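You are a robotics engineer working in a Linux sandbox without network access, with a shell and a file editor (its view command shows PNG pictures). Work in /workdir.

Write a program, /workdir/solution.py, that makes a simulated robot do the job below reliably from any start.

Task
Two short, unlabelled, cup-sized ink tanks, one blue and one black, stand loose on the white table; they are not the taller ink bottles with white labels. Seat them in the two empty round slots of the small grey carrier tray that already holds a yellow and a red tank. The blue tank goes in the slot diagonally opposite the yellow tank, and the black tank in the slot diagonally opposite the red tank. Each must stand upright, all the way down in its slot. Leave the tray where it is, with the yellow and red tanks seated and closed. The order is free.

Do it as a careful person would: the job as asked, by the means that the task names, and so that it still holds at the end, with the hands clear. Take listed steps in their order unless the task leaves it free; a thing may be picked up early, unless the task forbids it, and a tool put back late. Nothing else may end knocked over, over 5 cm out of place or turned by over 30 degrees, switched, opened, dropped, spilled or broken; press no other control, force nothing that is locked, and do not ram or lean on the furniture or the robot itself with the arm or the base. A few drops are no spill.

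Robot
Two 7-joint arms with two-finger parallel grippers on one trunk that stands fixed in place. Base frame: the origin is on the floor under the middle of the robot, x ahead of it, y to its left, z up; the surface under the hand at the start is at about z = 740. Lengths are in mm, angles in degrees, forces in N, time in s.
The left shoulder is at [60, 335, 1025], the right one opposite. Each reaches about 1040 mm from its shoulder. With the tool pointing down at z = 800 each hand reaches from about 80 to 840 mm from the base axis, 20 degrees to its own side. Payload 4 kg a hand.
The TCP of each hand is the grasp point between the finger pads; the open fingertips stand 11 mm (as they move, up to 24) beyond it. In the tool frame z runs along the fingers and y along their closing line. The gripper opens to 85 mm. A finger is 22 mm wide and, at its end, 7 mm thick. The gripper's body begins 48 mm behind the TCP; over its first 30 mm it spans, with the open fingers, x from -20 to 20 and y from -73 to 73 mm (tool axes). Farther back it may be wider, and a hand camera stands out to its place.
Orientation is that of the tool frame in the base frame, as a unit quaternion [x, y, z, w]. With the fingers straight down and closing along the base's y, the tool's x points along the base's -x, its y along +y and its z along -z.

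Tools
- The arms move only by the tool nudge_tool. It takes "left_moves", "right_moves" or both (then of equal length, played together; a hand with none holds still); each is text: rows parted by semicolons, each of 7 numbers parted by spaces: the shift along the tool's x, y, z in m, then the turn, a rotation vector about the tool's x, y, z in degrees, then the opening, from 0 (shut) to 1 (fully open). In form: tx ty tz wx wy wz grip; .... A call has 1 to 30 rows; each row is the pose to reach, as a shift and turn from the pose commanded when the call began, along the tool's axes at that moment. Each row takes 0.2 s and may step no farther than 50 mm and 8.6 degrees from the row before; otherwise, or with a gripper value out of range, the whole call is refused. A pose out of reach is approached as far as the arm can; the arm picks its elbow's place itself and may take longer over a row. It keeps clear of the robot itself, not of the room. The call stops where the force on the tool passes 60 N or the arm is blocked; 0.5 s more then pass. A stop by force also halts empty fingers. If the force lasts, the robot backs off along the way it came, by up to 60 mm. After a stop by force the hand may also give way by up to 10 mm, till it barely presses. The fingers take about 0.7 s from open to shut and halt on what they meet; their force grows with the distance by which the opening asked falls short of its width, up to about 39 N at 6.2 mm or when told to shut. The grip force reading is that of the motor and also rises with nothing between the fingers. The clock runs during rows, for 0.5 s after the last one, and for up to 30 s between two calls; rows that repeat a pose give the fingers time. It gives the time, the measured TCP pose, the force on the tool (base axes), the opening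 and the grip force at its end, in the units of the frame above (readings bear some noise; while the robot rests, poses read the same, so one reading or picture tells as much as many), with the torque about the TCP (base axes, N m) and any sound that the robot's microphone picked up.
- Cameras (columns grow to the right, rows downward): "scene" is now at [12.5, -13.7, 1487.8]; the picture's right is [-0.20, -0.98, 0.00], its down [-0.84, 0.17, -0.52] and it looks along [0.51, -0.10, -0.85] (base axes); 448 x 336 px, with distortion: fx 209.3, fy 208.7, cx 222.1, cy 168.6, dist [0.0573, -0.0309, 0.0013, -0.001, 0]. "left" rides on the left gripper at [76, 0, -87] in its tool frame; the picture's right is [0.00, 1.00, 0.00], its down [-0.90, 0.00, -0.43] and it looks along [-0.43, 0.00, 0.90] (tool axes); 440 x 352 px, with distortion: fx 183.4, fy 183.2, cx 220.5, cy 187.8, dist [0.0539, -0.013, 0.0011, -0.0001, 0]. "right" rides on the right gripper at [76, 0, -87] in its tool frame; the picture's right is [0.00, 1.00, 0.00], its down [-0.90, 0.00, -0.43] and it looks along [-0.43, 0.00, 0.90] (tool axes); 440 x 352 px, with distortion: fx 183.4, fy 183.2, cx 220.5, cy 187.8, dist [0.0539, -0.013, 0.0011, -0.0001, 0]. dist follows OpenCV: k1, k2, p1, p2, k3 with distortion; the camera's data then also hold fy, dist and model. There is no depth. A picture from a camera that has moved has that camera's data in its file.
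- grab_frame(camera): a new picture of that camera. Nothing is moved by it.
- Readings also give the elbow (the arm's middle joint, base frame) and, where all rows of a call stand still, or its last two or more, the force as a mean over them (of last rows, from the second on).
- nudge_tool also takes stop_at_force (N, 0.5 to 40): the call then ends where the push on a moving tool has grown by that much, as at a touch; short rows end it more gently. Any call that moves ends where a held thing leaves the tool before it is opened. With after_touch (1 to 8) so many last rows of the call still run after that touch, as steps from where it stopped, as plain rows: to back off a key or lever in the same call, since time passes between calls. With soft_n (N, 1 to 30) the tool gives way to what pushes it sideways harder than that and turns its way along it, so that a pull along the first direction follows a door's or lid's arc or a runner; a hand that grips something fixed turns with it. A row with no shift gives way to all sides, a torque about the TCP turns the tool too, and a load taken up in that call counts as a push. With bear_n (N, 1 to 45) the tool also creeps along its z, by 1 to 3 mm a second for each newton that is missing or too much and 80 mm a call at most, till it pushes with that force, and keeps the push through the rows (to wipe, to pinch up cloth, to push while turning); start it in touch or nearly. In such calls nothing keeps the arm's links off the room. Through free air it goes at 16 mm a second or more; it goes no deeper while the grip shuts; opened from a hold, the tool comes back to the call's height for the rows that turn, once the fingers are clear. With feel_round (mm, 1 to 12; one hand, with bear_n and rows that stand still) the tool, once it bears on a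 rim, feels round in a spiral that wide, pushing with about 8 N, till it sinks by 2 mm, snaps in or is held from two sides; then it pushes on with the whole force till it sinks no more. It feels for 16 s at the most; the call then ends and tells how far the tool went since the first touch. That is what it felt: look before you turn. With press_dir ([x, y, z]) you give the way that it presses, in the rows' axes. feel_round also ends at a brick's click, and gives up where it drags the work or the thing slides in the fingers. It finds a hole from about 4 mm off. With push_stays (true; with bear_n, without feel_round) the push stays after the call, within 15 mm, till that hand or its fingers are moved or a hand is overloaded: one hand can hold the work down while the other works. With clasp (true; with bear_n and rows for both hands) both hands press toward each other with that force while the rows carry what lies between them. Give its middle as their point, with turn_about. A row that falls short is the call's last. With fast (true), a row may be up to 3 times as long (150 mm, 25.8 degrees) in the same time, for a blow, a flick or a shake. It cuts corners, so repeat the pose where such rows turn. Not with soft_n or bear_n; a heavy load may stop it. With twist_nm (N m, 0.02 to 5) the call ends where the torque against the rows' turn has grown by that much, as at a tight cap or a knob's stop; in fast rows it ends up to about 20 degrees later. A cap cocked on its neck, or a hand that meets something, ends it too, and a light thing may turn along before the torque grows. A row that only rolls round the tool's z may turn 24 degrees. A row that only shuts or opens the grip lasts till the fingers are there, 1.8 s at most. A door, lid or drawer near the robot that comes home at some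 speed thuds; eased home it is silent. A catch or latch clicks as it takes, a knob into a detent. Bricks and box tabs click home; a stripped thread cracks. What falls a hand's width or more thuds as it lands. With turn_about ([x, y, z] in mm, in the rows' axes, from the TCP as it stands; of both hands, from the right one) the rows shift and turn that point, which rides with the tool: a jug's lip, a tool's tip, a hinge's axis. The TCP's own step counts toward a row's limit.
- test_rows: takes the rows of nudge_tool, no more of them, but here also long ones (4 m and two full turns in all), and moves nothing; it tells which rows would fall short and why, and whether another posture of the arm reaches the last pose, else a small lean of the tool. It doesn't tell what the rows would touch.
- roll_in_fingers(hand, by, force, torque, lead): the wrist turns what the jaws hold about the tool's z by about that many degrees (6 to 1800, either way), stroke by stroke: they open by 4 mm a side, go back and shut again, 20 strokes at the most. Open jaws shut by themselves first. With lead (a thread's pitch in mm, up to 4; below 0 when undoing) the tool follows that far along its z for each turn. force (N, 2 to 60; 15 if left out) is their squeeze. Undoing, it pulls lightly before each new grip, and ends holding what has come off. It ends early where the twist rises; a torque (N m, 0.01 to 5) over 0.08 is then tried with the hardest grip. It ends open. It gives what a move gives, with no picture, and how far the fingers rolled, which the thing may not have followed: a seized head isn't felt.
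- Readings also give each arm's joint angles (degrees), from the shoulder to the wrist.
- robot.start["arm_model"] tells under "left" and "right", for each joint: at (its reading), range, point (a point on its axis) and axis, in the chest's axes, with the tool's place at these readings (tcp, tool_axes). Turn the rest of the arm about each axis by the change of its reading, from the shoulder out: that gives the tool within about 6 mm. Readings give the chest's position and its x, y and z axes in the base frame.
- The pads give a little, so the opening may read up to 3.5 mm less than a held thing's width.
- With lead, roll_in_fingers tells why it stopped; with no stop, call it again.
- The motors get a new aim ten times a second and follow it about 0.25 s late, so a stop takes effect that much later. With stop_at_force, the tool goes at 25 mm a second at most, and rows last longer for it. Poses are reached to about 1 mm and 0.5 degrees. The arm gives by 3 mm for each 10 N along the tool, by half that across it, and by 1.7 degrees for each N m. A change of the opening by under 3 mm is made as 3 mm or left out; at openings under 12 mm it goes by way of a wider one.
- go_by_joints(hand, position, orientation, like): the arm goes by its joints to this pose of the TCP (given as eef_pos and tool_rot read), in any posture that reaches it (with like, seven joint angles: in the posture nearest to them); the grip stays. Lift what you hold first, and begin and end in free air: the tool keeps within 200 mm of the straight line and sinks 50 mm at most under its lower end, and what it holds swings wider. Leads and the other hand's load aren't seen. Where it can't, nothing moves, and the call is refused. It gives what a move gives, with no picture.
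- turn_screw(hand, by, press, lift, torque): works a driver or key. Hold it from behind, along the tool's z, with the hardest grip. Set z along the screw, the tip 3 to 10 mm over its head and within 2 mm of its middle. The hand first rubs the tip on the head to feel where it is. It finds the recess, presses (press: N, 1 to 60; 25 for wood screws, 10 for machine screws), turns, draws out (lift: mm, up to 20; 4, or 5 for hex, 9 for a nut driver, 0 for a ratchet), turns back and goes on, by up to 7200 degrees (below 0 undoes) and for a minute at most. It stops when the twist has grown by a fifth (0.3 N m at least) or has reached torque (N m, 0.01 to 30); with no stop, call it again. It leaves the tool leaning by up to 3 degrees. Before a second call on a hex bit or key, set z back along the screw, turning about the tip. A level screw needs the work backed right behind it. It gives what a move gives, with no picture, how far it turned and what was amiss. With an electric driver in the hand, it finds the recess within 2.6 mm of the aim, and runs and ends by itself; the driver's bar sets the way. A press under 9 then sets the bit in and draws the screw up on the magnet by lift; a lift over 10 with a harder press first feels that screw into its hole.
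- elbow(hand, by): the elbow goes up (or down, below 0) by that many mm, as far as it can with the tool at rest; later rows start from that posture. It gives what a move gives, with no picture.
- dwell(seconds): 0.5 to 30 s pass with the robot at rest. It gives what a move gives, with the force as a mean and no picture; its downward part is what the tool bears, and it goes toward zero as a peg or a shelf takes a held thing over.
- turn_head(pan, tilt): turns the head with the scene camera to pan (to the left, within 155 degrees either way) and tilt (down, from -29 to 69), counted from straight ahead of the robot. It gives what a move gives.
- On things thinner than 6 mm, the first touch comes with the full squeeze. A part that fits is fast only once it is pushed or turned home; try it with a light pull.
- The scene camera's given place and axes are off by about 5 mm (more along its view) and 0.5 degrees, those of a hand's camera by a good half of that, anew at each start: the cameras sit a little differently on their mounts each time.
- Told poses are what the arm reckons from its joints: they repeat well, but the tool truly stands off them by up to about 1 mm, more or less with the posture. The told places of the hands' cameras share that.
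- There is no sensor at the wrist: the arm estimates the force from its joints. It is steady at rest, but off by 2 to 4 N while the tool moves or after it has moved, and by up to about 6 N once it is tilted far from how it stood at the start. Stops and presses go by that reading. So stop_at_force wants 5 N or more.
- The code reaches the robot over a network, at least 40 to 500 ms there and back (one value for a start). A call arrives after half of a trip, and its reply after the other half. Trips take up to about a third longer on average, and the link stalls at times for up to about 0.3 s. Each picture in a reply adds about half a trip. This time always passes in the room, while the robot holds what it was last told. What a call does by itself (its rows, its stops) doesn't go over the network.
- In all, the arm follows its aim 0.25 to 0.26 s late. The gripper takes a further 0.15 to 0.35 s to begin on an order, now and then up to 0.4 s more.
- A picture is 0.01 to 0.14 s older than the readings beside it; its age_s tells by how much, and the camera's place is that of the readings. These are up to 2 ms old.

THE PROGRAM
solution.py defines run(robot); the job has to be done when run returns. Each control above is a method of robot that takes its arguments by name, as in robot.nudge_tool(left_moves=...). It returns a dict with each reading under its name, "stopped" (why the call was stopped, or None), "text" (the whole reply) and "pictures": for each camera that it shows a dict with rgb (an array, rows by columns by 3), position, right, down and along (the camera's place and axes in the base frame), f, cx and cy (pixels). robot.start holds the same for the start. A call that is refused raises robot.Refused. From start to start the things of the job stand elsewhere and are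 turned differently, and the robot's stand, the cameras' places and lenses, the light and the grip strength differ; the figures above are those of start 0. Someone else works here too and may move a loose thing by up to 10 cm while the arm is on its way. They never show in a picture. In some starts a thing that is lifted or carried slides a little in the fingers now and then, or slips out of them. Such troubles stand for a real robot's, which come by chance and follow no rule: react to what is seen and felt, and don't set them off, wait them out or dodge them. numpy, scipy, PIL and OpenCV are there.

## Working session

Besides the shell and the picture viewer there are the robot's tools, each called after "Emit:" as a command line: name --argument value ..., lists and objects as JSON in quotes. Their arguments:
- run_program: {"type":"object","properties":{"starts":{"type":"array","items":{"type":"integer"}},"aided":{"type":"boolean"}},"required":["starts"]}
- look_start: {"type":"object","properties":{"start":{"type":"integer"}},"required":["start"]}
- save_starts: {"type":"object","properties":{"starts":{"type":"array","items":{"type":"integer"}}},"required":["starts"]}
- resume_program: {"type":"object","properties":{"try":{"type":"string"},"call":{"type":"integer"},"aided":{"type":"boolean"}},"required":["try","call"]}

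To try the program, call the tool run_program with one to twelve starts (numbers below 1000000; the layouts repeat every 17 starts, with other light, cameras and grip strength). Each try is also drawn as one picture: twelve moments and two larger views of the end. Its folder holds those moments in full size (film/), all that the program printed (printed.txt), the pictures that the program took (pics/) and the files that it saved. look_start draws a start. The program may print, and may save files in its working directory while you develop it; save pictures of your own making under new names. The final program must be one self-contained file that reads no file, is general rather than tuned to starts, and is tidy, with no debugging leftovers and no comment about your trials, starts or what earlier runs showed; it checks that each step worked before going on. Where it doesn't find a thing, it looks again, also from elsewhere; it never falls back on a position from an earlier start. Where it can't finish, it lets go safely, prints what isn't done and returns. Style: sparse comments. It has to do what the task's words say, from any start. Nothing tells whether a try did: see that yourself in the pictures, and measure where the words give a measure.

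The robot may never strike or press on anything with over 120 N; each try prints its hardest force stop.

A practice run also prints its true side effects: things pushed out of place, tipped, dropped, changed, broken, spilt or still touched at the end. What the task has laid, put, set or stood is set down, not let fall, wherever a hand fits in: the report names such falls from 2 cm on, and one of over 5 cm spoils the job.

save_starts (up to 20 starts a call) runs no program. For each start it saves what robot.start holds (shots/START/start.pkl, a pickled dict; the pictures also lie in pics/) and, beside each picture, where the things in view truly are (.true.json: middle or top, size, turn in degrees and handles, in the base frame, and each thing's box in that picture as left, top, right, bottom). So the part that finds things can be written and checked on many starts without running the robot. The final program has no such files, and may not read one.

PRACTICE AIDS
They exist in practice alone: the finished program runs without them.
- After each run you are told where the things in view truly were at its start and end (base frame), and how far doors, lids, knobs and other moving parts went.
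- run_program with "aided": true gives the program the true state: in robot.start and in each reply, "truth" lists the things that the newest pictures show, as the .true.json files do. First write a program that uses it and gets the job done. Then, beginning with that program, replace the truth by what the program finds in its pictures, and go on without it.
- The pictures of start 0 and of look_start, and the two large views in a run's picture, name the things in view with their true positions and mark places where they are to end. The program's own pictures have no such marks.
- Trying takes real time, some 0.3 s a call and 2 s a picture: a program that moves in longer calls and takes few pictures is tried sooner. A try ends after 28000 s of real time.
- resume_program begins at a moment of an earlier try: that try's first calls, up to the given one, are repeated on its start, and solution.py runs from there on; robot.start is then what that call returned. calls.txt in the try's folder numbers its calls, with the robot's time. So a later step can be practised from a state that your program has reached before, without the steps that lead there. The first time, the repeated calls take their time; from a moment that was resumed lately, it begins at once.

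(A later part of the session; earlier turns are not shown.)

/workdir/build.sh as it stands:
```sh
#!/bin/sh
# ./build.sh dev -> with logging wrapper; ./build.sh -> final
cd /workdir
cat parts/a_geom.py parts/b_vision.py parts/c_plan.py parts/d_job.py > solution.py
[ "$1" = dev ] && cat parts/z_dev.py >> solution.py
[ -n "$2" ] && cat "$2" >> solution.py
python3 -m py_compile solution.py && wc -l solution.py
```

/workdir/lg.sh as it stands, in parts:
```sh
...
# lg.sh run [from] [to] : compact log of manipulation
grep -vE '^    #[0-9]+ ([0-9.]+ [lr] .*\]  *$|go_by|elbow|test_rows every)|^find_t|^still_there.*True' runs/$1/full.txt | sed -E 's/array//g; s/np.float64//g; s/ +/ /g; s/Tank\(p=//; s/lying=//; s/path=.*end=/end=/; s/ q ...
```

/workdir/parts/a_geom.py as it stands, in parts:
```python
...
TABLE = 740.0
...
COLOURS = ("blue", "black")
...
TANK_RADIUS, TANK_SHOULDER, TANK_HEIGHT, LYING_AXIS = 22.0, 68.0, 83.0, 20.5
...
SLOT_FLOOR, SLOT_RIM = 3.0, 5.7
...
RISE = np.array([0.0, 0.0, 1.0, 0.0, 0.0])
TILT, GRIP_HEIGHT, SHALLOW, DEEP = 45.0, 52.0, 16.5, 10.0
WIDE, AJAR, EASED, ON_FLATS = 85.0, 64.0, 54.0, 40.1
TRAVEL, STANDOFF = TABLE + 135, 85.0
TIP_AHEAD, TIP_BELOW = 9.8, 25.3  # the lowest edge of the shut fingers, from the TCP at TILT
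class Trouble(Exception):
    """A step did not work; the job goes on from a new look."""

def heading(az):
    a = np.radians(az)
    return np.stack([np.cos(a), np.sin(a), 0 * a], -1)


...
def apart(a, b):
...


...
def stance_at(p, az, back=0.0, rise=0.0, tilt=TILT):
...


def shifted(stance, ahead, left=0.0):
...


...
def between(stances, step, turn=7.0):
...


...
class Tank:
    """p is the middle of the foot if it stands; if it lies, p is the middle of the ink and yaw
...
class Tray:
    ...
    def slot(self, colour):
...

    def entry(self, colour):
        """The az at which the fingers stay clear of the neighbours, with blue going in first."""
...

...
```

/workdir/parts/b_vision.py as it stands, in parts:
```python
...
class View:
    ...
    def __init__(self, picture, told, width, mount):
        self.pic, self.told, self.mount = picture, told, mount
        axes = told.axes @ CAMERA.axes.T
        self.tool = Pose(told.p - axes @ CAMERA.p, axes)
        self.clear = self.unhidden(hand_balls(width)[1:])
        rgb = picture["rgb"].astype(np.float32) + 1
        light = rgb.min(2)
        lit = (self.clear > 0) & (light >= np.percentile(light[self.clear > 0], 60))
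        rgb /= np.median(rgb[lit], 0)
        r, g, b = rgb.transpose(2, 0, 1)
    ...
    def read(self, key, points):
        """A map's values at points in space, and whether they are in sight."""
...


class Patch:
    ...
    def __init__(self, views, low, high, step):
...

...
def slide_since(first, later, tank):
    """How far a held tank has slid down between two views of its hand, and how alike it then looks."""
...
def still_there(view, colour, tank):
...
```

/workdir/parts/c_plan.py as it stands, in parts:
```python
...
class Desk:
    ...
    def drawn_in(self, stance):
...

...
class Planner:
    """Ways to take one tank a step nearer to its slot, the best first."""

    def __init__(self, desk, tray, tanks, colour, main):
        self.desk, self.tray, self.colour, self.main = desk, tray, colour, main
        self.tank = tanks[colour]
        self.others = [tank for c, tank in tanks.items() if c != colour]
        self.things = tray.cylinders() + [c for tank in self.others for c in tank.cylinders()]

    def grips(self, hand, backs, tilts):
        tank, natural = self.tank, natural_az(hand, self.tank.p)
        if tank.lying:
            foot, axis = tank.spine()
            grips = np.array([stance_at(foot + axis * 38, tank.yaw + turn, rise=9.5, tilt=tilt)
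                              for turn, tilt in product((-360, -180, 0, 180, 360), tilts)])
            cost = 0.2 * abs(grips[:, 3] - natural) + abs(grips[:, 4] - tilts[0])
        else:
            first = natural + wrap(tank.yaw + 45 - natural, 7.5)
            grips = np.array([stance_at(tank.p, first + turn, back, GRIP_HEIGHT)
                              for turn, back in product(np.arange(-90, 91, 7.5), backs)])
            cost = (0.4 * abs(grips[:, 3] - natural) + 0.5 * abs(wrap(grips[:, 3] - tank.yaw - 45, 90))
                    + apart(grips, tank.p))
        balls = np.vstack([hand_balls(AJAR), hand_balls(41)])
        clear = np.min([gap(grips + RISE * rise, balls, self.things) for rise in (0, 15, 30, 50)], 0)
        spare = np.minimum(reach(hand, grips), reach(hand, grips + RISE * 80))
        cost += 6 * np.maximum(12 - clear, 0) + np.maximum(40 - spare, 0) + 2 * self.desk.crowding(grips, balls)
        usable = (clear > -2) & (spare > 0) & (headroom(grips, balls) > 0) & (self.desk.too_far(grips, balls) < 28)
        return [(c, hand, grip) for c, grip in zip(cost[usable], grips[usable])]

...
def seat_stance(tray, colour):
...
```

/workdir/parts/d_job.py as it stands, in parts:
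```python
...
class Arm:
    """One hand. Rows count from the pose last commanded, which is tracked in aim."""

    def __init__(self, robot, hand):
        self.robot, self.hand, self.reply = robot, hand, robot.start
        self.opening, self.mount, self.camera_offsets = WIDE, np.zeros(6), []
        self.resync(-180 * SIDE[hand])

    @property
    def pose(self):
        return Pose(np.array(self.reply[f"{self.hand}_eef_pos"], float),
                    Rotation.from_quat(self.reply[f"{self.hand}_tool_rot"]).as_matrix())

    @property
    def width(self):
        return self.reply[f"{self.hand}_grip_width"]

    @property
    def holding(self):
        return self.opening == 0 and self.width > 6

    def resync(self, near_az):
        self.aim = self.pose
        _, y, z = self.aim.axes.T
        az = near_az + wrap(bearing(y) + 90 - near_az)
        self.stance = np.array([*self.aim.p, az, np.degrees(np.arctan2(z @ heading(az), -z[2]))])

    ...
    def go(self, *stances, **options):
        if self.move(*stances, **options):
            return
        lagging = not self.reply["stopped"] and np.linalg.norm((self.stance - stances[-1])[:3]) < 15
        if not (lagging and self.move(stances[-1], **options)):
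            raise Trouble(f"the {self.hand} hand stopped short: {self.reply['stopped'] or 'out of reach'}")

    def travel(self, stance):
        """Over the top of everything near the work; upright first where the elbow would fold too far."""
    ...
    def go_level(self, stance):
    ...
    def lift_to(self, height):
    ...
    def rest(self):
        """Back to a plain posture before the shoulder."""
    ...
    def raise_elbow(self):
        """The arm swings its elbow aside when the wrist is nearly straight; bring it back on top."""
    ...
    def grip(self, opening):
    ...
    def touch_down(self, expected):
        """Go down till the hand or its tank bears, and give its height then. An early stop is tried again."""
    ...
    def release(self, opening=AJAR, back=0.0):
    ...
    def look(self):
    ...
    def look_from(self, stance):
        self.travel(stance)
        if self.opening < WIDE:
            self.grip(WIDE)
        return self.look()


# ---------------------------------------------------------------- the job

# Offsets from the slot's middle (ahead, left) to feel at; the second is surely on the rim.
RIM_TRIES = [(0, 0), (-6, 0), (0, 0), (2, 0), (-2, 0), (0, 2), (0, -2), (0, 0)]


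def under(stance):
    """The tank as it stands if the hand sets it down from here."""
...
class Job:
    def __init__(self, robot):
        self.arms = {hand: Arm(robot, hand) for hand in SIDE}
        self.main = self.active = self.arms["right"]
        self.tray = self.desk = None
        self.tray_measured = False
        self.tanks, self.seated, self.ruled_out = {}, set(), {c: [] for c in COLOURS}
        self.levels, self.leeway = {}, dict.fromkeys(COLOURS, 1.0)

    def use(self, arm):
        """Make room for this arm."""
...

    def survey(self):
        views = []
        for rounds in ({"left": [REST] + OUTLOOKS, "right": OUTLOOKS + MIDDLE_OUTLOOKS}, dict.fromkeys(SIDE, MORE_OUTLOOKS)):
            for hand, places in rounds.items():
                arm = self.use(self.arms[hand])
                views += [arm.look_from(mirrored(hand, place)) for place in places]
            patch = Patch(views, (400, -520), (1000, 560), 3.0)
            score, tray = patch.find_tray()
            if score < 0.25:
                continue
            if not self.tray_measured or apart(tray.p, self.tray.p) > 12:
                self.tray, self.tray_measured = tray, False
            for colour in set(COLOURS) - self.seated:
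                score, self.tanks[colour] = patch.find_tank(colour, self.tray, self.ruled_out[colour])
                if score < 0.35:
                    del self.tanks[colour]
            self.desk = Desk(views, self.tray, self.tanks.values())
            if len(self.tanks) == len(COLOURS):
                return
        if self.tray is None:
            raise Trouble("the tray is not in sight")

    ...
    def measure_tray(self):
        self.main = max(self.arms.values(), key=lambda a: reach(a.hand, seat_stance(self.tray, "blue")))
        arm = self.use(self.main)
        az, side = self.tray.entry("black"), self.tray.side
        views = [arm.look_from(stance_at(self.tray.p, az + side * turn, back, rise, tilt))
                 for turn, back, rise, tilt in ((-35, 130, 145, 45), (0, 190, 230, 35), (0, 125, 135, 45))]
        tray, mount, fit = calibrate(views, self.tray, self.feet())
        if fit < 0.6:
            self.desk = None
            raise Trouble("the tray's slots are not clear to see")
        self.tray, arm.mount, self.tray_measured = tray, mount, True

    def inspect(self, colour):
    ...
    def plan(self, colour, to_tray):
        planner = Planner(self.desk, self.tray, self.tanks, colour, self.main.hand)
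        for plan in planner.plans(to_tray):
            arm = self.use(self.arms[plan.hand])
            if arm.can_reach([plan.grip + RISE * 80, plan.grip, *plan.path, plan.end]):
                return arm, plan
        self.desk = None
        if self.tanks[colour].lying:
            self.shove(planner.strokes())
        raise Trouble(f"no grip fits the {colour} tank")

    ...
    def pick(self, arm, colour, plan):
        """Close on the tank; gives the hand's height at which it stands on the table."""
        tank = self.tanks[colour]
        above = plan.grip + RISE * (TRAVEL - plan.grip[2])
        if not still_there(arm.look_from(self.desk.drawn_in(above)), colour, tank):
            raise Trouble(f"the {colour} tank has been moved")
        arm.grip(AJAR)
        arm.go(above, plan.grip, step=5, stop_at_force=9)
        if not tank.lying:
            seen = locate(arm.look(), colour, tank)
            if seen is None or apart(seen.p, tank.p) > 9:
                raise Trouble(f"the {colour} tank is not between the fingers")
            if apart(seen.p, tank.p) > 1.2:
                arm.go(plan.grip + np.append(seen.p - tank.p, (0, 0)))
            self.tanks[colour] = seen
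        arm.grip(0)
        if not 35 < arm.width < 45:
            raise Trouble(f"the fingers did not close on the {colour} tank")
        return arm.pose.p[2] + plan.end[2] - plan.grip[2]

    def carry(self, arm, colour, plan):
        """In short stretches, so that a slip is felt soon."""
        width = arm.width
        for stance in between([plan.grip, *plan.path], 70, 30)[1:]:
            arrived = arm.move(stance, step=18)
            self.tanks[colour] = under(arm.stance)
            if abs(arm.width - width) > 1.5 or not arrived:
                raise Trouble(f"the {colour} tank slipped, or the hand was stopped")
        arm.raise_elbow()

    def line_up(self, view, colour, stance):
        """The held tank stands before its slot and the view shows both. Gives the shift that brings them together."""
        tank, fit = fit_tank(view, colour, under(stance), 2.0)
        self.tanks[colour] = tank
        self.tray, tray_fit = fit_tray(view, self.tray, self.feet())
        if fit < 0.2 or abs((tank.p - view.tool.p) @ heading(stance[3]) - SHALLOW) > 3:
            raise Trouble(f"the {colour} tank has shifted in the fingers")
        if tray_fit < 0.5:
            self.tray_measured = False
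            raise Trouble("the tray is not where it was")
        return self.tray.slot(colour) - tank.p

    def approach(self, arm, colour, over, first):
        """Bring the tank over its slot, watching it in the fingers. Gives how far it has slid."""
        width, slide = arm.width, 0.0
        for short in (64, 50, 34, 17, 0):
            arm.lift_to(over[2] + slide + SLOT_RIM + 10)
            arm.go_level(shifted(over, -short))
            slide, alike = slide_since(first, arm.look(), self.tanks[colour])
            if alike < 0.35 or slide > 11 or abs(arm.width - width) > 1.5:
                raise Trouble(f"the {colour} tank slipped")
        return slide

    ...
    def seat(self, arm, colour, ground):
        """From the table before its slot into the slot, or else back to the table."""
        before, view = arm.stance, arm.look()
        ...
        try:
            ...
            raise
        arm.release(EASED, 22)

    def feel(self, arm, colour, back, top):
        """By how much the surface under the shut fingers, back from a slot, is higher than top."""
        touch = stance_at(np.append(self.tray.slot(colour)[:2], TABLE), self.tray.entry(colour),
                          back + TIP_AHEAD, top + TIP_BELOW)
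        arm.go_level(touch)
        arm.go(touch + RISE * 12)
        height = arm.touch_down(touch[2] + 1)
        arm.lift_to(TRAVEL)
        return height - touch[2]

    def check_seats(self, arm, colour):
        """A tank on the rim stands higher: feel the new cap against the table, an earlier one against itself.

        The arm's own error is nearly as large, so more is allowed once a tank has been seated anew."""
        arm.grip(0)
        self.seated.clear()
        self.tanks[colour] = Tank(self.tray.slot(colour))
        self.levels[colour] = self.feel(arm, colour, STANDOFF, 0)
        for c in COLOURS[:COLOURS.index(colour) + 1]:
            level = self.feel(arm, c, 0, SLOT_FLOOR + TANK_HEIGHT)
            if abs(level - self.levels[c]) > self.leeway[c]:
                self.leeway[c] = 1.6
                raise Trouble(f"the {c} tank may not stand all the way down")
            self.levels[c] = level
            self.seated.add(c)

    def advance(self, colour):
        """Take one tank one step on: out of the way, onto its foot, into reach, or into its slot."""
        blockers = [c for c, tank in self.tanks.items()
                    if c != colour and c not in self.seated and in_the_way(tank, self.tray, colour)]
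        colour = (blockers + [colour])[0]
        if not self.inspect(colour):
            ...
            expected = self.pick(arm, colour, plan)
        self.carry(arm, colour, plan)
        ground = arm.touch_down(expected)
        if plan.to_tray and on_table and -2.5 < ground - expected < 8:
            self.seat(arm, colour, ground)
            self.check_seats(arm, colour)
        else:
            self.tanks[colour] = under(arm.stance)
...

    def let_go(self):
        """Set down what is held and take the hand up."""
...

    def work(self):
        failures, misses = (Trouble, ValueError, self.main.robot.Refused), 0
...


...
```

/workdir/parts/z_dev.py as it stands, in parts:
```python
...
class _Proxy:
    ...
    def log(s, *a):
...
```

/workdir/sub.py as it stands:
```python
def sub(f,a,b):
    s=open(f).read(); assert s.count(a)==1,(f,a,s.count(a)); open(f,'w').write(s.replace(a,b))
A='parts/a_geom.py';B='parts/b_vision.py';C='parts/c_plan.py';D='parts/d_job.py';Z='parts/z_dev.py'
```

```bash
cd /workdir; sed -n 362,480p runs/024_start56/full.txt | sed -E 's/array//g; s/np.float64//g; s/ +/ /g; s/path=.*end=/end=/; s/[][(),]//g' | cut -c1-190
```

```text
touch_down 797.1 'expected' 795.2
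 #282 576.0 r 3 815.5 -85.4 805.7 F -0.7 -0.5 -0.6 w 41.2 q -19 89 -85 68 -90 -40 176 e  454 -478 1041 
 #283 577.5 r 3 813.1 -87.6 806.5 F -0.6 0.7 -0.1 w 41.2 q -20 89 -86 69 -89 -41 175 e  452 -482 1038 
 #284 579.9 r 13 813.1 -87.5 799.8 F 0.3 0. 3.7 w 41.2 q -20 90 -85 69 -89 -40 175 e  452 -482 1035 stopped in row 8 right hand: the force on the tool changed by as much as 
 #285 581.3 r 3 813. -87.6 803.  F 0.3 0.3 0.7 w 41.2 q -20 89 -85 69 -89 -40 175 e  452 -482 1037 
 #286 583.5 r 11 813.1 -88.1 799.9 F  0.3 -1.1 3.  w 41.2 q -20 90 -85 69 -89 -40 175 e  452 -483 1034 stopped in row 6 right hand: the force on the tool changed by as much as 
touch_down 799.9 'expected' 795.2
 #287 584.9 r 3 812.6 -88. 808.7 F -0.5 -1.3 -1.  w 41.2 q -20 89 -85 69 -90 -40 175 e  452 -484 1040 
 #288 586.4 r 3 816.6 -83.4 808.6 F -0.6 -1.7 0.7 w 41.2 q -19 90 -87 68 -88 -42 176 e  455 -476 1034 
 #289 589.4 r 13 817. -83.9 797.1 F  0. -0.8 3.6 w 41.2 q -19 90 -86 67 -88 -41 176 e  455 -477 1028 stopped in row 10 right hand: the force on the tool changed by as much as 
touch_down 797.1 'expected' 797.2
 #290 591.0 r 2 817. -83.9 797.1 F  0.4 -0.6 3.  w 54.5 q -19 90 -86 67 -88 -41 176 e  455 -477 1028 
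 #291 593.3 r 7 801.9 -99.2 874.9 F -0.4 -0.2 0.5 w 54.5 q -22 84 -90 71 -93 -47 175 e  444 -495 1076 
 #292 595.4 r 2 802. -99.5 875.  F -0.5 -0.2 0.6 w 0.0 q -22 84 -90 71 -93 -47 175 e  444 -495 1076 
 #293 597.5 r 6  761. -139.2 875.5 F 2.8 1.2 1.3 w 0.0 q -30 82 -88 82 -90 -45 169 e  416 -545 1089 
 #294 599.3 r 5  761. -138.4 777.2 F 0. 0.9 0.6 w 0.0 q -29 90 -82 83 -80 -38 164 e  422 -545 1030 
 #295 602.5 r 13  761.7 -138.8 764.7 F  0.8 -0.1 2.7 w 0.0 q -29 91 -81 83 -78 -37 164 e  422 -545 1024 stopped in row 11 right hand: the force on the tool changed by as much as 
touch_down 764.7 'expected' 766.3
 #296 605.0 r 8  761.8 -138.8 875.6 F -1. -0.2 -0.6 w 0.0 q -29 81 -87 82 -91 -44 168 e  416 -542 1096 
feel -0.6
 #297 606.7 r 11  789.5 -123.2 873.9 F -1.9 0. 2.5 w 0.0 q -25 88 -97 74 -87 -53 176 e  437 -517 1045 'right hand out of reach approached as far as the arm can: row 4 row 4: joint 7 at its e
>>> Trying again: the right hand stopped short: out of reach
 #298 608.1 r 3  789.3 -123.2 875.8 F -1.1 -0.4 1.7 w 0.0 q -25 88 -97 74 -87 -53 176 e  437 -517 1047 
 #299 612.8 r 19  418.4 -429.4 1009.3 F -0.1 2.4 -0.1 w 0.0 q  -79 59 -123 122 -113 -83 125 e  111 -686 1244 
 #300 elbow r  418.3 -429.7 1009.3 q -108 21 -103 122 -152 -40 171
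 #301 617.4 r 3  420.4 -430.2 1010.  F -0.9 1.2 -0.1 w 0.0 q -105 24 -103 121 -149 -42 167 e  4 -485 1412 
 #302 elbow r  420.3 -429.7 1009.7 q -108 20 -102 121 -155 -40 174
 #303 620.2 r 3  420.4 -430. 1009.8 F -1. 0.2 0.4 w 0.0 q -107 22 -102 121 -152 -41 170 e  4 -469 1418 
 #304 go_by_joints r  419.9 -430.2 1009.8 q  14 -5 35 124 -10 37 29
 #305 633.8 r 20 748.9 -26.6 895.1 F -1.4 1.3 1.4 w 0.0 q  33 46 13 86 -27 5 17 e  315 -170 1319 
 #306 636.1 r 2 748.5 -26.9 894.2 F -1.1 1.5 2.  w 85.2 q  33 46 12 86 -27 5 17 e  315 -171 1319 
 #307 pic 63 'blue' 872.0 -73.0 785.0 95.0 0 'black' 828.0 -72.0 785.0 -89.0 0
 #308 639.4 r 9  793.6 -159.9 894.3 F -0.5 1.2 0.  w 85.2 q  7 46 -7 86 -20 5 28 e  359 -301 1319 
 #309 pic 64 'blue' 872.0 -73.0 785.0 95.0 0 'black' 828.0 -72.0 785.0 -89.0 0
 #310 642.2 r 7 813.1 -77.4 874.9 F 0.9 0.4 0.8 w 85.2 q  20 51 4 77 -22 8 21 e  370 -221 1288 
 #311 pic 65 'blue' 872.0 -73.0 785.0 95.0 0 'black' 828.0 -72.0 785.0 -89.0 0
find_tank 'black' 0.56 Tankp=834.3 -74.2 740.  yaw=0.0 lying=False half=18.8
locate 'black' Tankp=829.6 -72.2 740.  yaw=-3.044323245365959 lying=False half=19.382214653417975
 #312 test_rows every row is in reach
plan 'black' Planhand='right' grip=817.3 -83.3 792.  42.  45.  end=657.2 -45.2 792.  25.9 45.  to_tray=False
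 #313 646.2 r 8 817.7 -83.7 874.7 F 0. 0.4 1.2 w 85.2 q  -2 57 -24 69 -16 19 50 e  412 -348 1255 
 #314 elbow r 817.7 -83.7 874.8 q  0 56 -20 69 -26 20 57
 #315 649.3 r 3 817.5 -83.3 874.9 F -0.9 0.1 0.3 w 85.2 q  0 56 -20 69 -25 20 58 e  410 -337 1259 
 #316 elbow r 817.6 -83.3 875.2 q  4 55 -11 69 -42 23 69
 #317 652.5 r 3 817.4 -82.9 874.5 F -0.3 -0.5 0.9 w 85.2 q  4 55 -10 69 -41 23 68 e  404 -308 1266 
 #318 pic 66 'blue' 872.0 -73.0 785.0 95.0 0 'black' 828.0 -72.0 785.0 -89.0 0
locate 'black' Tankp=829.5 -71.8 740.  yaw=2.6341893614359932 lying=False half=19.41094819907259
still_there 'black' np.True_
 #319 654.8 r 2 817.5 -83. 874.4 F -0.2 -0.4 1.  w 64.0 q  4 55 -10 69 -41 23 68 e  404 -308 1266 
 #320 659.7 r 20 816.8 -82.8 791.8 F -1.3 0.4 1.4 w 64.0 q  0 64 -19 70 -41 14 76 e  436 -332 1213 
 #321 pic 67 'blue' 872.0 -73.0 785.0 95.0 0 'black' 828.0 -72.0 785.0 -89.0 0
locate 'black' Tankp=829.2 -71.6 740.  yaw=3.3826088657441815 lying=False half=19.376563503902002
 #322 662.7 r 2 816.9 -83.1 791.9 F -1. -0.3 0.9 w 41.5 q  1 64 -19 70 -42 14 76 e  436 -332 1213 
 #323 664.4 r 4 816.4 -83.1 821.9 F  0.7 -0.4 -0.5 w 41.5 q  2 60 -15 70 -44 17 76 e  424 -322 1235 
 #324 666.5 r 6  765.8 -123.2 821.9 F -1.2 0. -0.6 w 41.5 q  -8 57 -28 86 -45 3 83 e  406 -387 1258 
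 #325 668.5 r 6  713.8 -162. 821.7 F -0.3 -0.4 -0.6 w 41.5 q -20 57 -42 100 -41 -10 83 e  386 -455 1260 
 #326 670.6 r 6  685.6 -103.2 821.7 F  1.3 -0.4 0.  w 41.5 q -13 57 -46 105 -44 -24 78 e  399 -418 1258 
 #327 672.6 r 6 656.9 -45.7 821.8 F -0.3 -0.3 -0.2 w 41.5 q  -4 57 -47 106 -49 -35 73 e  409 -364 1257 
 #328 elbow r 657. -44.5 821.7 q  14 47 -17 107 -26 -20 33
 #329 676.7 r 3 657. -45.5 821.6 F 0.7 1.2 0.  w 41.5 q  13 47 -18 107 -25 -20 34 e  361 -265 1312 
 #330 elbow r 657.6 -45.8 822.3 q  19 46 -9 107 -16 -18 20
 #331 679.8 r 3 657.2 -45.3 821.3 F -0.9 -0.3 1.3 w 41.5 q  18 46 -10 108 -15 -20 20 e  350 -241 1316 
 #332 685.0 r 23 657.7 -44.9 791.  F -0.7 -0.2 2.1 w 41.5 q  17 50 -11 107 -13 -23 19 e  370 -239 1294 stopped in row 21 right hand: the force on the tool changed by as much as 
touch_down 791.0 'expected' 791.9
 #333 686.6 r 2 656.3 -45. 790.9 F -0.3 0.2 1.9 w 64.5 q  17 50 -11 108 -13 -23 19 e  370 -239 1294 
 #334 688.9 r 7 657.4 -44.6 875.2 F -0.3 0.4 -0.3 w 64.5 q  20 39 -8 106 -16 -11 20 e  312 -245 1351 
 #335 691.4 r 8 792.7 -24.9 894.1 F -0.8 -0.8 0.6 w 64.5 q  32 50 14 76 -24 10 13 e  338 -165 1294 
 #336 693.2 r 2 792.6 -25. 894.3 F -1.1 -1. 0.6 w 85.2 q  32 50 14 76 -24 10 13 e  338 -165 1294 
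 #337 pic 68 'blue' 872.0 -73.0 785.0 95.0 0 'black' 671.0 -38.0 782.0 -108.0 0
 #338 696.5 r 9  835.6 -157.7 894.9 F -0.4 2.1 0.  w 85.2 q  9 50 -3 76 -20 10 26 e  379 -286 1296 
 #339 pic 69 'blue' 872.0 -73.0 785.0 95.0 0 'black' 671.0 -38.0 782.0 -108.0 0
 #340 699.4 r 7 857.4 -76.8 874.7 F -1.8 0.1 1.5 w 85.2 q  21 56 7 65 -21 14 17 e  389 -210 1258 
 #341 pic 70 'blue' 872.0 -73.0 785.0 95.0 0 'black' 671.0 -38.0 782.0 -108.0 0
find_tank 'blue' 0.86 Tankp=877.1 -72.2 740.  yaw=0.0 lying=False half=18.8
locate 'blue' Tankp=873.  -72.1 740.  yaw=-22.052368502272913 lying=False half=19.774270365685275
 #342 test_rows every row is in reach
plan 'blue' Planhand='right' grip=861.4 -83.8 792.  45.4 45.  end= 807.8 -149.9 792.  49.8 45.  to_tray=True
 #343 703.2 r 8 857.2 -84.7 874.3 F -0.9 0.7 0.8 w 85.2 q  -1 63 -23 55 -16 30 54 e  434 -342 1218 
 #344 elbow r 856.9 -84.2 874.4 q  2 62 -16 55 -27 31 60
 #345 706.3 r 3 857.2 -84.2 875.7 F 0.7 0. 0.8 w 85.2 q  2 62 -16 55 -27 31 60 e  430 -324 1225 
 #346 pic 71 'blue' 872.0 -73.0 785.0 95.0 0 'black' 671.0 -38.0 782.0 -108.0 0
locate 'blue' Tankp=872.9 -71.5 740.  yaw=-24.45568264575707 lying=False half=19.82953929338149
still_there 'blue' np.True_
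 #347 708.8 r 2 857.1 -84.2 875.6 F  0.7 -0.2 0.8 w 64.5 q  2 62 -16 55 -27 31 60 e  430 -324 1225 
 #348 713.7 r 20 861.7 -84. 791.9 F 0.7 0.3 2.3 w 64.5 q  0 70 -20 54 -27 25 65 e  454 -333 1172 
 #349 pic 72 'blue' 872.0 -73.0 785.0 95.0 0 'black' 671.0 -38.0 782.0 -108.0 0
locate 'blue' Tankp=872.6 -71.7 740.  yaw=-9.858333863428768 lying=False half=19.584579479589426
 #350 717.1 r 2 861.5 -83.6 791.9 F 0.6 0.4 2.6 w 41.5 q  0 70 -20 54 -27 25 65 e  454 -333 1172 
 #351 719.5 r 4 861.4 -84.1 823.2 F -0.3 0.8 0.5 w 40.0 q  1 67 -18 54 -27 27 63 e  446 -330 1192 
 #352 721.5 r 5  834.8 -116.1 824.1 F 1. 2.9 3.9 w 40.0 q  -6 65 -24 62 -27 25 70 e  437 -373 1208 
 #353 723.3 r 5  808.2 -149. 824.  F 1.9 2.1 5.4 w 40.0 q -12 63 -28 69 -26 24 76 e  424 -415 1217 
 #354 elbow r  808.1 -149.3 824.  q  -4 60 -11 69 -52 31 92
 #355 726.9 r 3  808.1 -149.2 824.  F 2. 1.5 6.6 w 40.0 q  -4 60 -10 69 -54 32 93 e  423 -358 1236 
 #356 728.9 r 23  807.4 -150.5 823.6 F  0.4 -1.1 2.7 w 40.0 q  -3 60 -9 69 -53 32 92 e  422 -355 1237 stopped in row 6 right hand: the force on the tool changed by as much as 
 #357 730.4 r 3  807.3 -150.9 826.2 F  0.7 -0.1 -1.5 w 40.0 q  -3 59 -9 69 -53 32 92 e  421 -354 1240 
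 #358 732.4 r 25  808. -150.6 823.7 F 0.4 0. 1.1 w 40.0 q  -3 60 -9 69 -53 32 92 e  422 -356 1237 stopped in row 6 right hand: the force on the tool changed by as much as 
touch_down 823.7 'expected' 791.9
 #359 734.1 r 2  808. -150.6 823.7 F 0.4 0.2 1.1 w 64.0 q  -3 60 -9 69 -53 32 92 e  422 -356 1237 
 #360 736.1 r 6  807.9 -150.7 875.  F  0.2 -0.5 -0.7 w 64.0 q  -2 55 -6 68 -50 36 86 e  404 -347 1266 
 #361 738.9 r 9 741.3 -86.1 895.1 F 0.1 0.3 1.8 w 64.0 q  27 42 9 93 -70 1 61 e  315 -205 1335 
 #362 740.7 r 2 741.4 -86.1 895.  F 0.3 0.3 1.7 w 85.2 q  27 42 9 93 -70 1 61 e  315 -205 1335 
 #363 pic 73 'blue' 818.0 -138.0 785.0 96.0 0 'black' 671.0 -38.0 782.0 -108.0 0
 #364 744.0 r 9  776.4 -221.6 895.2 F -1.1 1.7 1.7 w 85.2 q  1 43 -8 92 -58 1 67 e  346 -332 1333 
 #365 pic 74 'blue' 818.0 -138.0 785.0 96.0 0 'black' 671.0 -38.0 782.0 -108.0 0
 #366 746.9 r 7  802. -141.4 874.9 F -0.5 1. 1.4 w 85.2 q  19 48 8 84 -64 6 60 e  360 -234 1304 
 #367 pic 75 'blue' 818.0 -138.0 785.0 96.0 0 'black' 671.0 -38.0 782.0 -108.0 0
find_tank 'blue' 0.88 Tankp= 824.7 -138.  740.  yaw=0.0 lying=False half=18.8
locate 'blue' Tankp= 818.7 -138.  740.  yaw=-35.86594951477481 lying=False half=19.65433090974446
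 #368 test_rows every row is in reach
plan 'blue' Planhand='right' grip= 802.4 -140.6 792.  9.1 45.  end= 807.8 -149.9 792.  49.8 45.  to_tray=True
 #369 750.2 r 5  802.2 -140.8 874.9 F -0.7 1.1 0.8 w 85.2 q  27 49 19 84 -65 7 51 e  348 -190 1298 
 #370 pic 76 'blue' 818.0 -138.0 785.0 96.0 0 'black' 671.0 -38.0 782.0 -108.0 0
locate 'blue' Tankp= 818.6 -138.  740.  yaw=-35.621593456190595 lying=False half=19.744185214804357
still_there 'blue' np.True_
 #371 752.6 r 2  802.2 -140.9 874.8 F -0.7 1.2 0.7 w 64.0 q  27 49 19 84 -65 7 51 e  348 -190 1298 
 #372 755.6 r 20  803.7 -140.7 850.2 F 0.3 1.1 3.9 w 64.0 q  21 51 8 84 -64 0 55 e  368 -220 1289 stopped in row 11 right hand: the force on the tool changed by as much as 
>>> Trying again: the right hand stopped short: stopped in row 11 right hand: the force on the tool changed by as much as was asked; the commanded pose now lies on the row's line as far alon
 #373 757.3 r 4  802.5 -140.4 874.2 F  0.2 2.5 -1.  w 64.0 q  27 49 18 84 -65 6 51 e  348 -191 1298 
 #374 762.0 r 19  420.5 -430.3 1011.8 F -1. 1.8 1.1 w 64.0 q  36 -8 54 124 -2 38 21 e  20 -369 1442 
```

```bash
cd /workdir; sed -n 300,362p runs/024_start56/full.txt | grep -E '#[0-9]+ ([0-9.]+ r|elbow)' | sed -E 's/ +/ /g; s/[][(),]//g; s/F .* w/w/' | cut -c1-110; cat > e19.py <<'E'
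import glob,re,sys,numpy as np
for f in sorted(glob.glob('runs/%s*/full.txt'%sys.argv[1])):
    Q=[]
    for l in open(f):
        m=re.search(r'#(\d+) \S+ r \d+ \[(.*?)\].* q \[(.*?)\] e \[(.*?)\]',l)
        if m and int(m[1])>25:
            p=np.array(m[2].split(),float)
            if p[2]<880: Q.append([*map(float,m[3].split()),*map(float,m[4].split())])
    Q=np.array(Q); print(f.split('/')[1],'q7',Q[:,6].min(),Q[:,6].max(),'elbow y',Q[:,8].min(),Q[:,8].max(),'z',Q[:,9].min())
E
python3 e19.py 024
```

```text
 #235 498.3 r 24  757.9 -144.8 823.3 w 40.0 q  3 53 0 85 -80 29 112 e  396 -316 1278 stopped in row 6 right ha
 #236 500.2 r 2  757.9 -144.8 823.4 w 64.8 q  3 53 0 85 -80 29 112 e  396 -316 1278 
 #237 502.2 r 6  757.6 -144.2 875.4 w 64.8 q  6 48 4 84 -73 32 101 e  372 -305 1307 
 #238 505.2 r 9 690.4 -83.4 894.5 w 64.8 q  39 39 22 103 -133 9 119 e  273 -167 1349 
 #239 elbow r 690.5 -83.3 894.7 q  33 38 14 103 -163 6 152
 #240 509.1 r 3 690.9 -82.4 895.  w 64.8 q  32 38 13 102 -162 5 152 e  284 -195 1354 
 #241 510.8 r 2 690.9 -82.3 895.1 w 85.2 q  32 38 13 102 -162 5 152 e  284 -195 1354 
 #243 514.0 r 9  728.9 -217.5 895.3 w 85.2 q  4 38 -3 102 -132 7 140 e  320 -316 1355 
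 #245 516.9 r 7  753.4 -137.1 875.2 w 85.2 q  18 44 5 94 -136 4 134 e  338 -244 1328 
 #248 520.8 r 7  746.7 -155.2 875.1 w 85.2 q  -19 53 -43 91 -115 -9 155 e  374 -445 1280 
 #249 elbow r  746.6 -154.8 875.  q  -18 53 -41 91 -121 -8 160
 #250 523.7 r 3  746.7 -154.9 874.9 w 85.2 q  -18 53 -41 91 -121 -8 160 e  373 -438 1284 
 #251 elbow r  747.4 -155.3 875.2 q  -17 52 -39 91 -131 -6 169
 #252 526.7 r 3  746.7 -154.8 874.5 w 85.2 q  -16 52 -38 92 -127 -5 165 e  372 -429 1290 
 #254 529.2 r 2  746.7 -154.8 874.6 w 64.5 q  -16 52 -38 92 -127 -5 165 e  372 -429 1290 
 #255 534.1 r 20  746.6 -154.3 791.4 w 64.5 q  -3 55 -15 93 -120 13 151 e  403 -356 1267 
 #257 536.6 r 2  747.3 -154.8 792.2 w 41.2 q  -4 55 -16 93 -119 12 150 e  403 -361 1266 
 #258 538.3 r 4  747.1 -155.6 822.2 w 41.2 q  -9 54 -25 93 -111 5 145 e  391 -391 1277 
 #259 540.0 r 3  752.1 -150.3 821.6 w 41.2 q  -22 63 -49 89 -105 -10 157 e  404 -477 1218 
 #260 541.6 r 3  757.3 -145. 821.1 w 41.2 q  -27 72 -63 84 -106 -22 172 e  411 -519 1159 
 #261 elbow r  757.2 -144.9 822.2 q  -26 71 -61 84 -109 -20 174
 #262 544.3 r 3  757.7 -144.5 821.7 w 41.2 q  -27 73 -64 84 -107 -23 174 e  412 -520 1155 
 #263 elbow r  757.7 -144.6 821.9 q  -27 73 -64 84 -107 -23 174
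 #264 546.9 r 3  757.3 -144.8 821.7 w 41.2 q  -28 74 -67 84 -105 -24 173 e  412 -527 1145 
 #265 551.8 r 22  757.8 -144.1 791.9 w 41.2 q  -27 76 -63 84 -101 -21 170 e  418 -524 1132 stopped in row 20 r
 #267 554.0 r 3  757.3 -144.4 807.2 w 41.2 q  -28 75 -65 84 -102 -22 171 e  414 -526 1139 
 #268 555.6 r 4  772. -129.2 807.3 w 41.2 q  -25 76 -65 80 -103 -24 172 e  425 -510 1132 
 #270 558.1 r 3  782.3 -119.8 807.5 w 41.2 q  -23 77 -66 78 -104 -25 174 e  431 -500 1125 
 #272 560.6 r 4  793.1 -107.7 807.1 w 41.2 q  -22 79 -69 75 -103 -28 175 e  439 -493 1110 
 #274 563.0 r 3  794.2 -107.7 810.9 w 41.2 q  -22 79 -69 74 -103 -28 175 e  439 -493 1111 
 #275 564.7 r 4 804.9 -95.8 809.6 w 41.2 q -21 83 -76 71 -98 -34 175 e  447 -487 1080 
 #277 567.0 r 4 815.3 -86.2 810.8 w 41.2 q -19 89 -86 68 -90 -41 176 e  453 -480 1040 'right hand out of reach
 #279 570.9 r 15 815.6 -84.7 797.3 w 41.2 q -19 90 -85 68 -89 -40 176 e  454 -479 1033 stopped in row 11 right
 #280 572.4 r 3 815.1 -85.6 799.5 w 41.2 q -19 89 -84 68 -89 -40 175 e  454 -479 1037 
 #281 574.5 r 10 816.2 -85.3 797.1 w 41.2 q -19 90 -84 68 -89 -40 176 e  454 -478 1035 stopped in row 6 right 
024_start48 q7 -107.0 116.0 elbow y -444.0 24.0 z 1155.0
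024_start49 q7 -100.0 110.0 elbow y -447.0 -54.0 z 1159.0
024_start50 q7 90.0 149.0 elbow y -342.0 -72.0 z 1237.0
024_start51 q7 -87.0 161.0 elbow y -469.0 -11.0 z 1238.0
024_start52 q7 -154.0 154.0 elbow y -486.0 -35.0 z 1213.0
024_start53 q7 56.0 168.0 elbow y -396.0 -154.0 z 1208.0
024_start54 q7 -118.0 80.0 elbow y -412.0 12.0 z 1108.0
024_start55 q7 -74.0 156.0 elbow y -450.0 -4.0 z 1157.0
024_start56 q7 -51.0 176.0 elbow y -545.0 -40.0 z 1024.0
024_start57 q7 -21.0 120.0 elbow y -408.0 -86.0 z 1146.0
024_start58 q7 -107.0 106.0 elbow y -419.0 -56.0 z 1197.0
024_start59 q7 94.0 155.0 elbow y -447.0 30.0 z 1232.0
```

```bash
cd /workdir; cat > p1.py <<'E'
from sub import *
sub(A,'''def heading(az):''','''class Blocked(Trouble):
    """The hand did not get where it was sent."""


def heading(az):''')
sub(B,"self.pic, self.told, self.mount = picture, told, mount","self.pic, self.told, self.width, self.mount = picture, told, width, mount")
sub(D,'''raise Trouble(f"the {self.hand} hand stopped short: {self.reply['stopped'] or 'out of reach'}")''',
 '''raise Blocked(f"the {self.hand} hand {'met something' if self.reply['stopped'] else 'fell short'}")''')
sub(D,'''    def resync(self, near_az):''','''    @property
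    def wound_up(self):
        return abs(self.reply[f"{self.hand}_joint angles"][6]) > 135

    def resync(self, near_az):''')
sub(D,'''        self.look()


# ----''' if 0 else '''            self.grip(WIDE)
        return self.look()
''','''            self.grip(WIDE)
        return self.look()

    def watch(self, first, tank):
        """How far the held tank has slid since the first view, in which it stood as given."""
        slide, alike = (0, 1) if tank.lying else slide_since(first, self.look(), tank)
        if alike < 0.3 or slide > 11 or abs(self.width - first.width) > 1.2:
            raise Trouble("the tank slipped")
        return slide
''')
s=open(D).read()
a=s.index('    def carry(self'); b=s.index('    def line_up(self')
s=s[:a]+'''    def carry(self, arm, colour, plan, stretch):
        first, tank = arm.look(), self.tanks[colour]
        for stance in between([plan.grip, *plan.path], stretch, 30)[1:]:
            arm.go(stance, step=18)
            self.tanks[colour] = under(arm.stance)
            arm.watch(first, tank)
        arm.raise_elbow()

'''+s[b:]
a=s.index('    def feel(self'); b=s.index('    def advance(self')
s=s[:a]+'''    def feel(self, arm, colour, back, top):
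        """By how much the surface under the shut fingers, back from a slot, is higher than top."""
        touch = stance_at(np.append(self.tray.slot(colour)[:2], TABLE), self.tray.entry(colour),
                          back + TIP_AHEAD, top + TIP_BELOW)
        arm.go_level(touch)
        arm.go(touch + RISE * 12)
        with suppress(Trouble):
            arm.touch_down(touch[2] + 1)
        height = arm.pose.p[2]
        arm.lift_to(TRAVEL)
        return height - touch[2]

    def is_down(self, arm, colour):
        """A tank that is caught on the rim stands higher: feel its cap against the table."""
        table = self.feel(arm, colour, STANDOFF, 0)
        return -2.5 < self.feel(arm, colour, 0, SLOT_FLOOR + TANK_HEIGHT) - table < self.leeway[colour]

    def check_seats(self):
        """The arm's own error is nearly as large as that step, so a later check allows more."""
        arm = self.use(self.main)
        arm.grip(0)
        arm.travel(shifted(seat_stance(self.tray, "black"), -STANDOFF) + RISE * (TRAVEL - TABLE - GRIP_HEIGHT))
        for index, colour in enumerate(self.seated):
            down = any(self.is_down(arm, colour) for _ in range(3))
            self.leeway[colour] = 1.6
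            if not down:
                self.seated, self.checked = self.seated[:index], True
                raise Trouble(f"the {colour} tank may not stand all the way down")
        self.checked = True

'''+s[b:]
open(D,'w').write(s)
sub(D,'''        width, slide = arm.width, 0.0
''','''        slide = 0.0
''')
sub(D,'''            slide, alike = slide_since(first, arm.look(), self.tanks[colour])
            if alike < 0.35 or slide > 11 or abs(arm.width - width) > 1.5:
                raise Trouble(f"the {colour} tank slipped")
''','''            slide = arm.watch(first, self.tanks[colour])
''')
sub(D,'''        arm.release(EASED, 22)
''','''        self.seated, self.checked = self.seated + [colour], False
        self.place_tray(self.tray)
        arm.release(EASED, 22)
''')
sub(D,'''        self.carry(arm, colour, plan)
''','''        self.carry(arm, colour, plan, 70 if on_table else 20)
''')
sub(D,'''            self.seat(arm, colour, ground)
            self.check_seats(arm, colour)
''','''            self.seat(arm, colour, ground)
''')
sub(D,'''        self.tray_measured = False
        self.tanks, self.seated, self.ruled_out = {}, set(), {c: [] for c in COLOURS}
        self.levels, self.leeway = {}, dict.fromkeys(COLOURS, 1.0)
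''','''        self.tray_measured, self.checked = False, True
        self.tanks, self.seated, self.bumps = {}, [], []
        self.ruled_out, self.leeway = {c: [] for c in COLOURS}, dict.fromkeys(COLOURS, 1.0)
''')
sub(D,'''                self.tray, self.tray_measured = tray, False
            for colour in set(COLOURS) - self.seated:''','''                self.place_tray(tray)
                self.tray_measured = False
            for colour in COLOURS[len(self.seated):]:''')
sub(D,'''    def survey(self):''','''    def place_tray(self, tray):
        self.tray = tray
        self.tanks.update({colour: Tank(tray.slot(colour)) for colour in self.seated})

    def survey(self):''')
sub(D,'''        self.tray, arm.mount, self.tray_measured = tray, mount, True
''','''        self.place_tray(tray)
        arm.mount, self.tray_measured = mount, True
''')
sub(D,"Planner(self.desk, self.tray, self.tanks, colour, self.main.hand)","Planner(self.desk, self.tray, self.tanks, colour, self.main.hand, self.bumps)")
sub(C,'''    def __init__(self, desk, tray, tanks, colour, main):
        self.desk, self.tray, self.colour, self.main = desk, tray, colour, main
''','''    def __init__(self, desk, tray, tanks, colour, main, bumps):
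        self.desk, self.tray, self.colour, self.main, self.bumps = desk, tray, colour, main, bumps
''')
sub(C,'''        usable = (clear > -2)''','''        for bump in self.bumps:
            cost += 80 * (apart(grips, bump) < 30) * (abs(grips[:, 3] - bump[3]) < 25)
        usable = (clear > -2)''')
sub(D,'''        if not still_there(arm.look_from(self.desk.drawn_in(above)), colour, tank):
''','''        arm.travel(self.desk.drawn_in(above))
        if arm.wound_up:
            arm.rest()
        if not still_there(arm.look_from(self.desk.drawn_in(above)), colour, tank):
''')
s=open(D).read()
a=s.index('    def work(self')
s=s[:a]+'''    def step(self):
        colour = COLOURS[len(self.seated)] if self.checked else self.seated[-1]
        if self.desk is None or colour not in self.tanks:
            self.survey()
        if colour not in self.tanks:
            raise Trouble(f"the {colour} tank is not in sight")
        if not self.tray_measured:
            self.measure_tray()
        if self.checked:
            self.advance(colour)
        else:
            self.check_seats()

    def work(self):
        failures, misses = (Trouble, ValueError, self.main.robot.Refused), 0
        for arm in self.arms.values():
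            with suppress(*failures):
                arm.rest()
        for _ in range(60):
            if misses > 20 or self.checked and len(self.seated) == len(COLOURS):
                break
            try:
                self.step()
            except failures as trouble:
                print(f"Trying again: {trouble}")
                misses += 1
                if isinstance(trouble, Blocked):
                    self.desk = None
                    self.bumps.append(self.active.stance)
                with suppress(*failures):
                    self.let_go()
        with suppress(*failures):
            self.let_go()


def run(robot):
    job = Job(robot)
    job.work()
    for colour in COLOURS:
        if colour not in job.seated:
            print(f"Not done: the {colour} tank is not seated.")
        elif not job.checked:
            print(f"Not done: the {colour} tank is in its slot, but its height could not be checked.")
        else:
            print(f"The {colour} tank is seated.")
'''
open(D,'w').write(s)
E
python3 p1.py; ./build.sh dev; cat > doubt.py <<'E'

_down = Job.is_down
def _f(self, arm, colour):
    P = self.main.robot; v = _down(self, arm, colour)
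    key = (len(self.seated), colour)
    want = {750: (2, 'black'), 800: (2, 'blue'), 850: (2, 'blue') if self.tray.p[1] < -25 else (1, 'blue')}[50 * round(self.tray.p[0] / 50)]
    if key == want and getattr(self, 'nf', 0) < 3:
        self.nf = getattr(self, 'nf', 0) + 1; P.log('forced doubt'); return False
    return v
Job.is_down = _f
E
./build.sh dev doubt.py
```

```text
1283 solution.py
1293 solution.py
```

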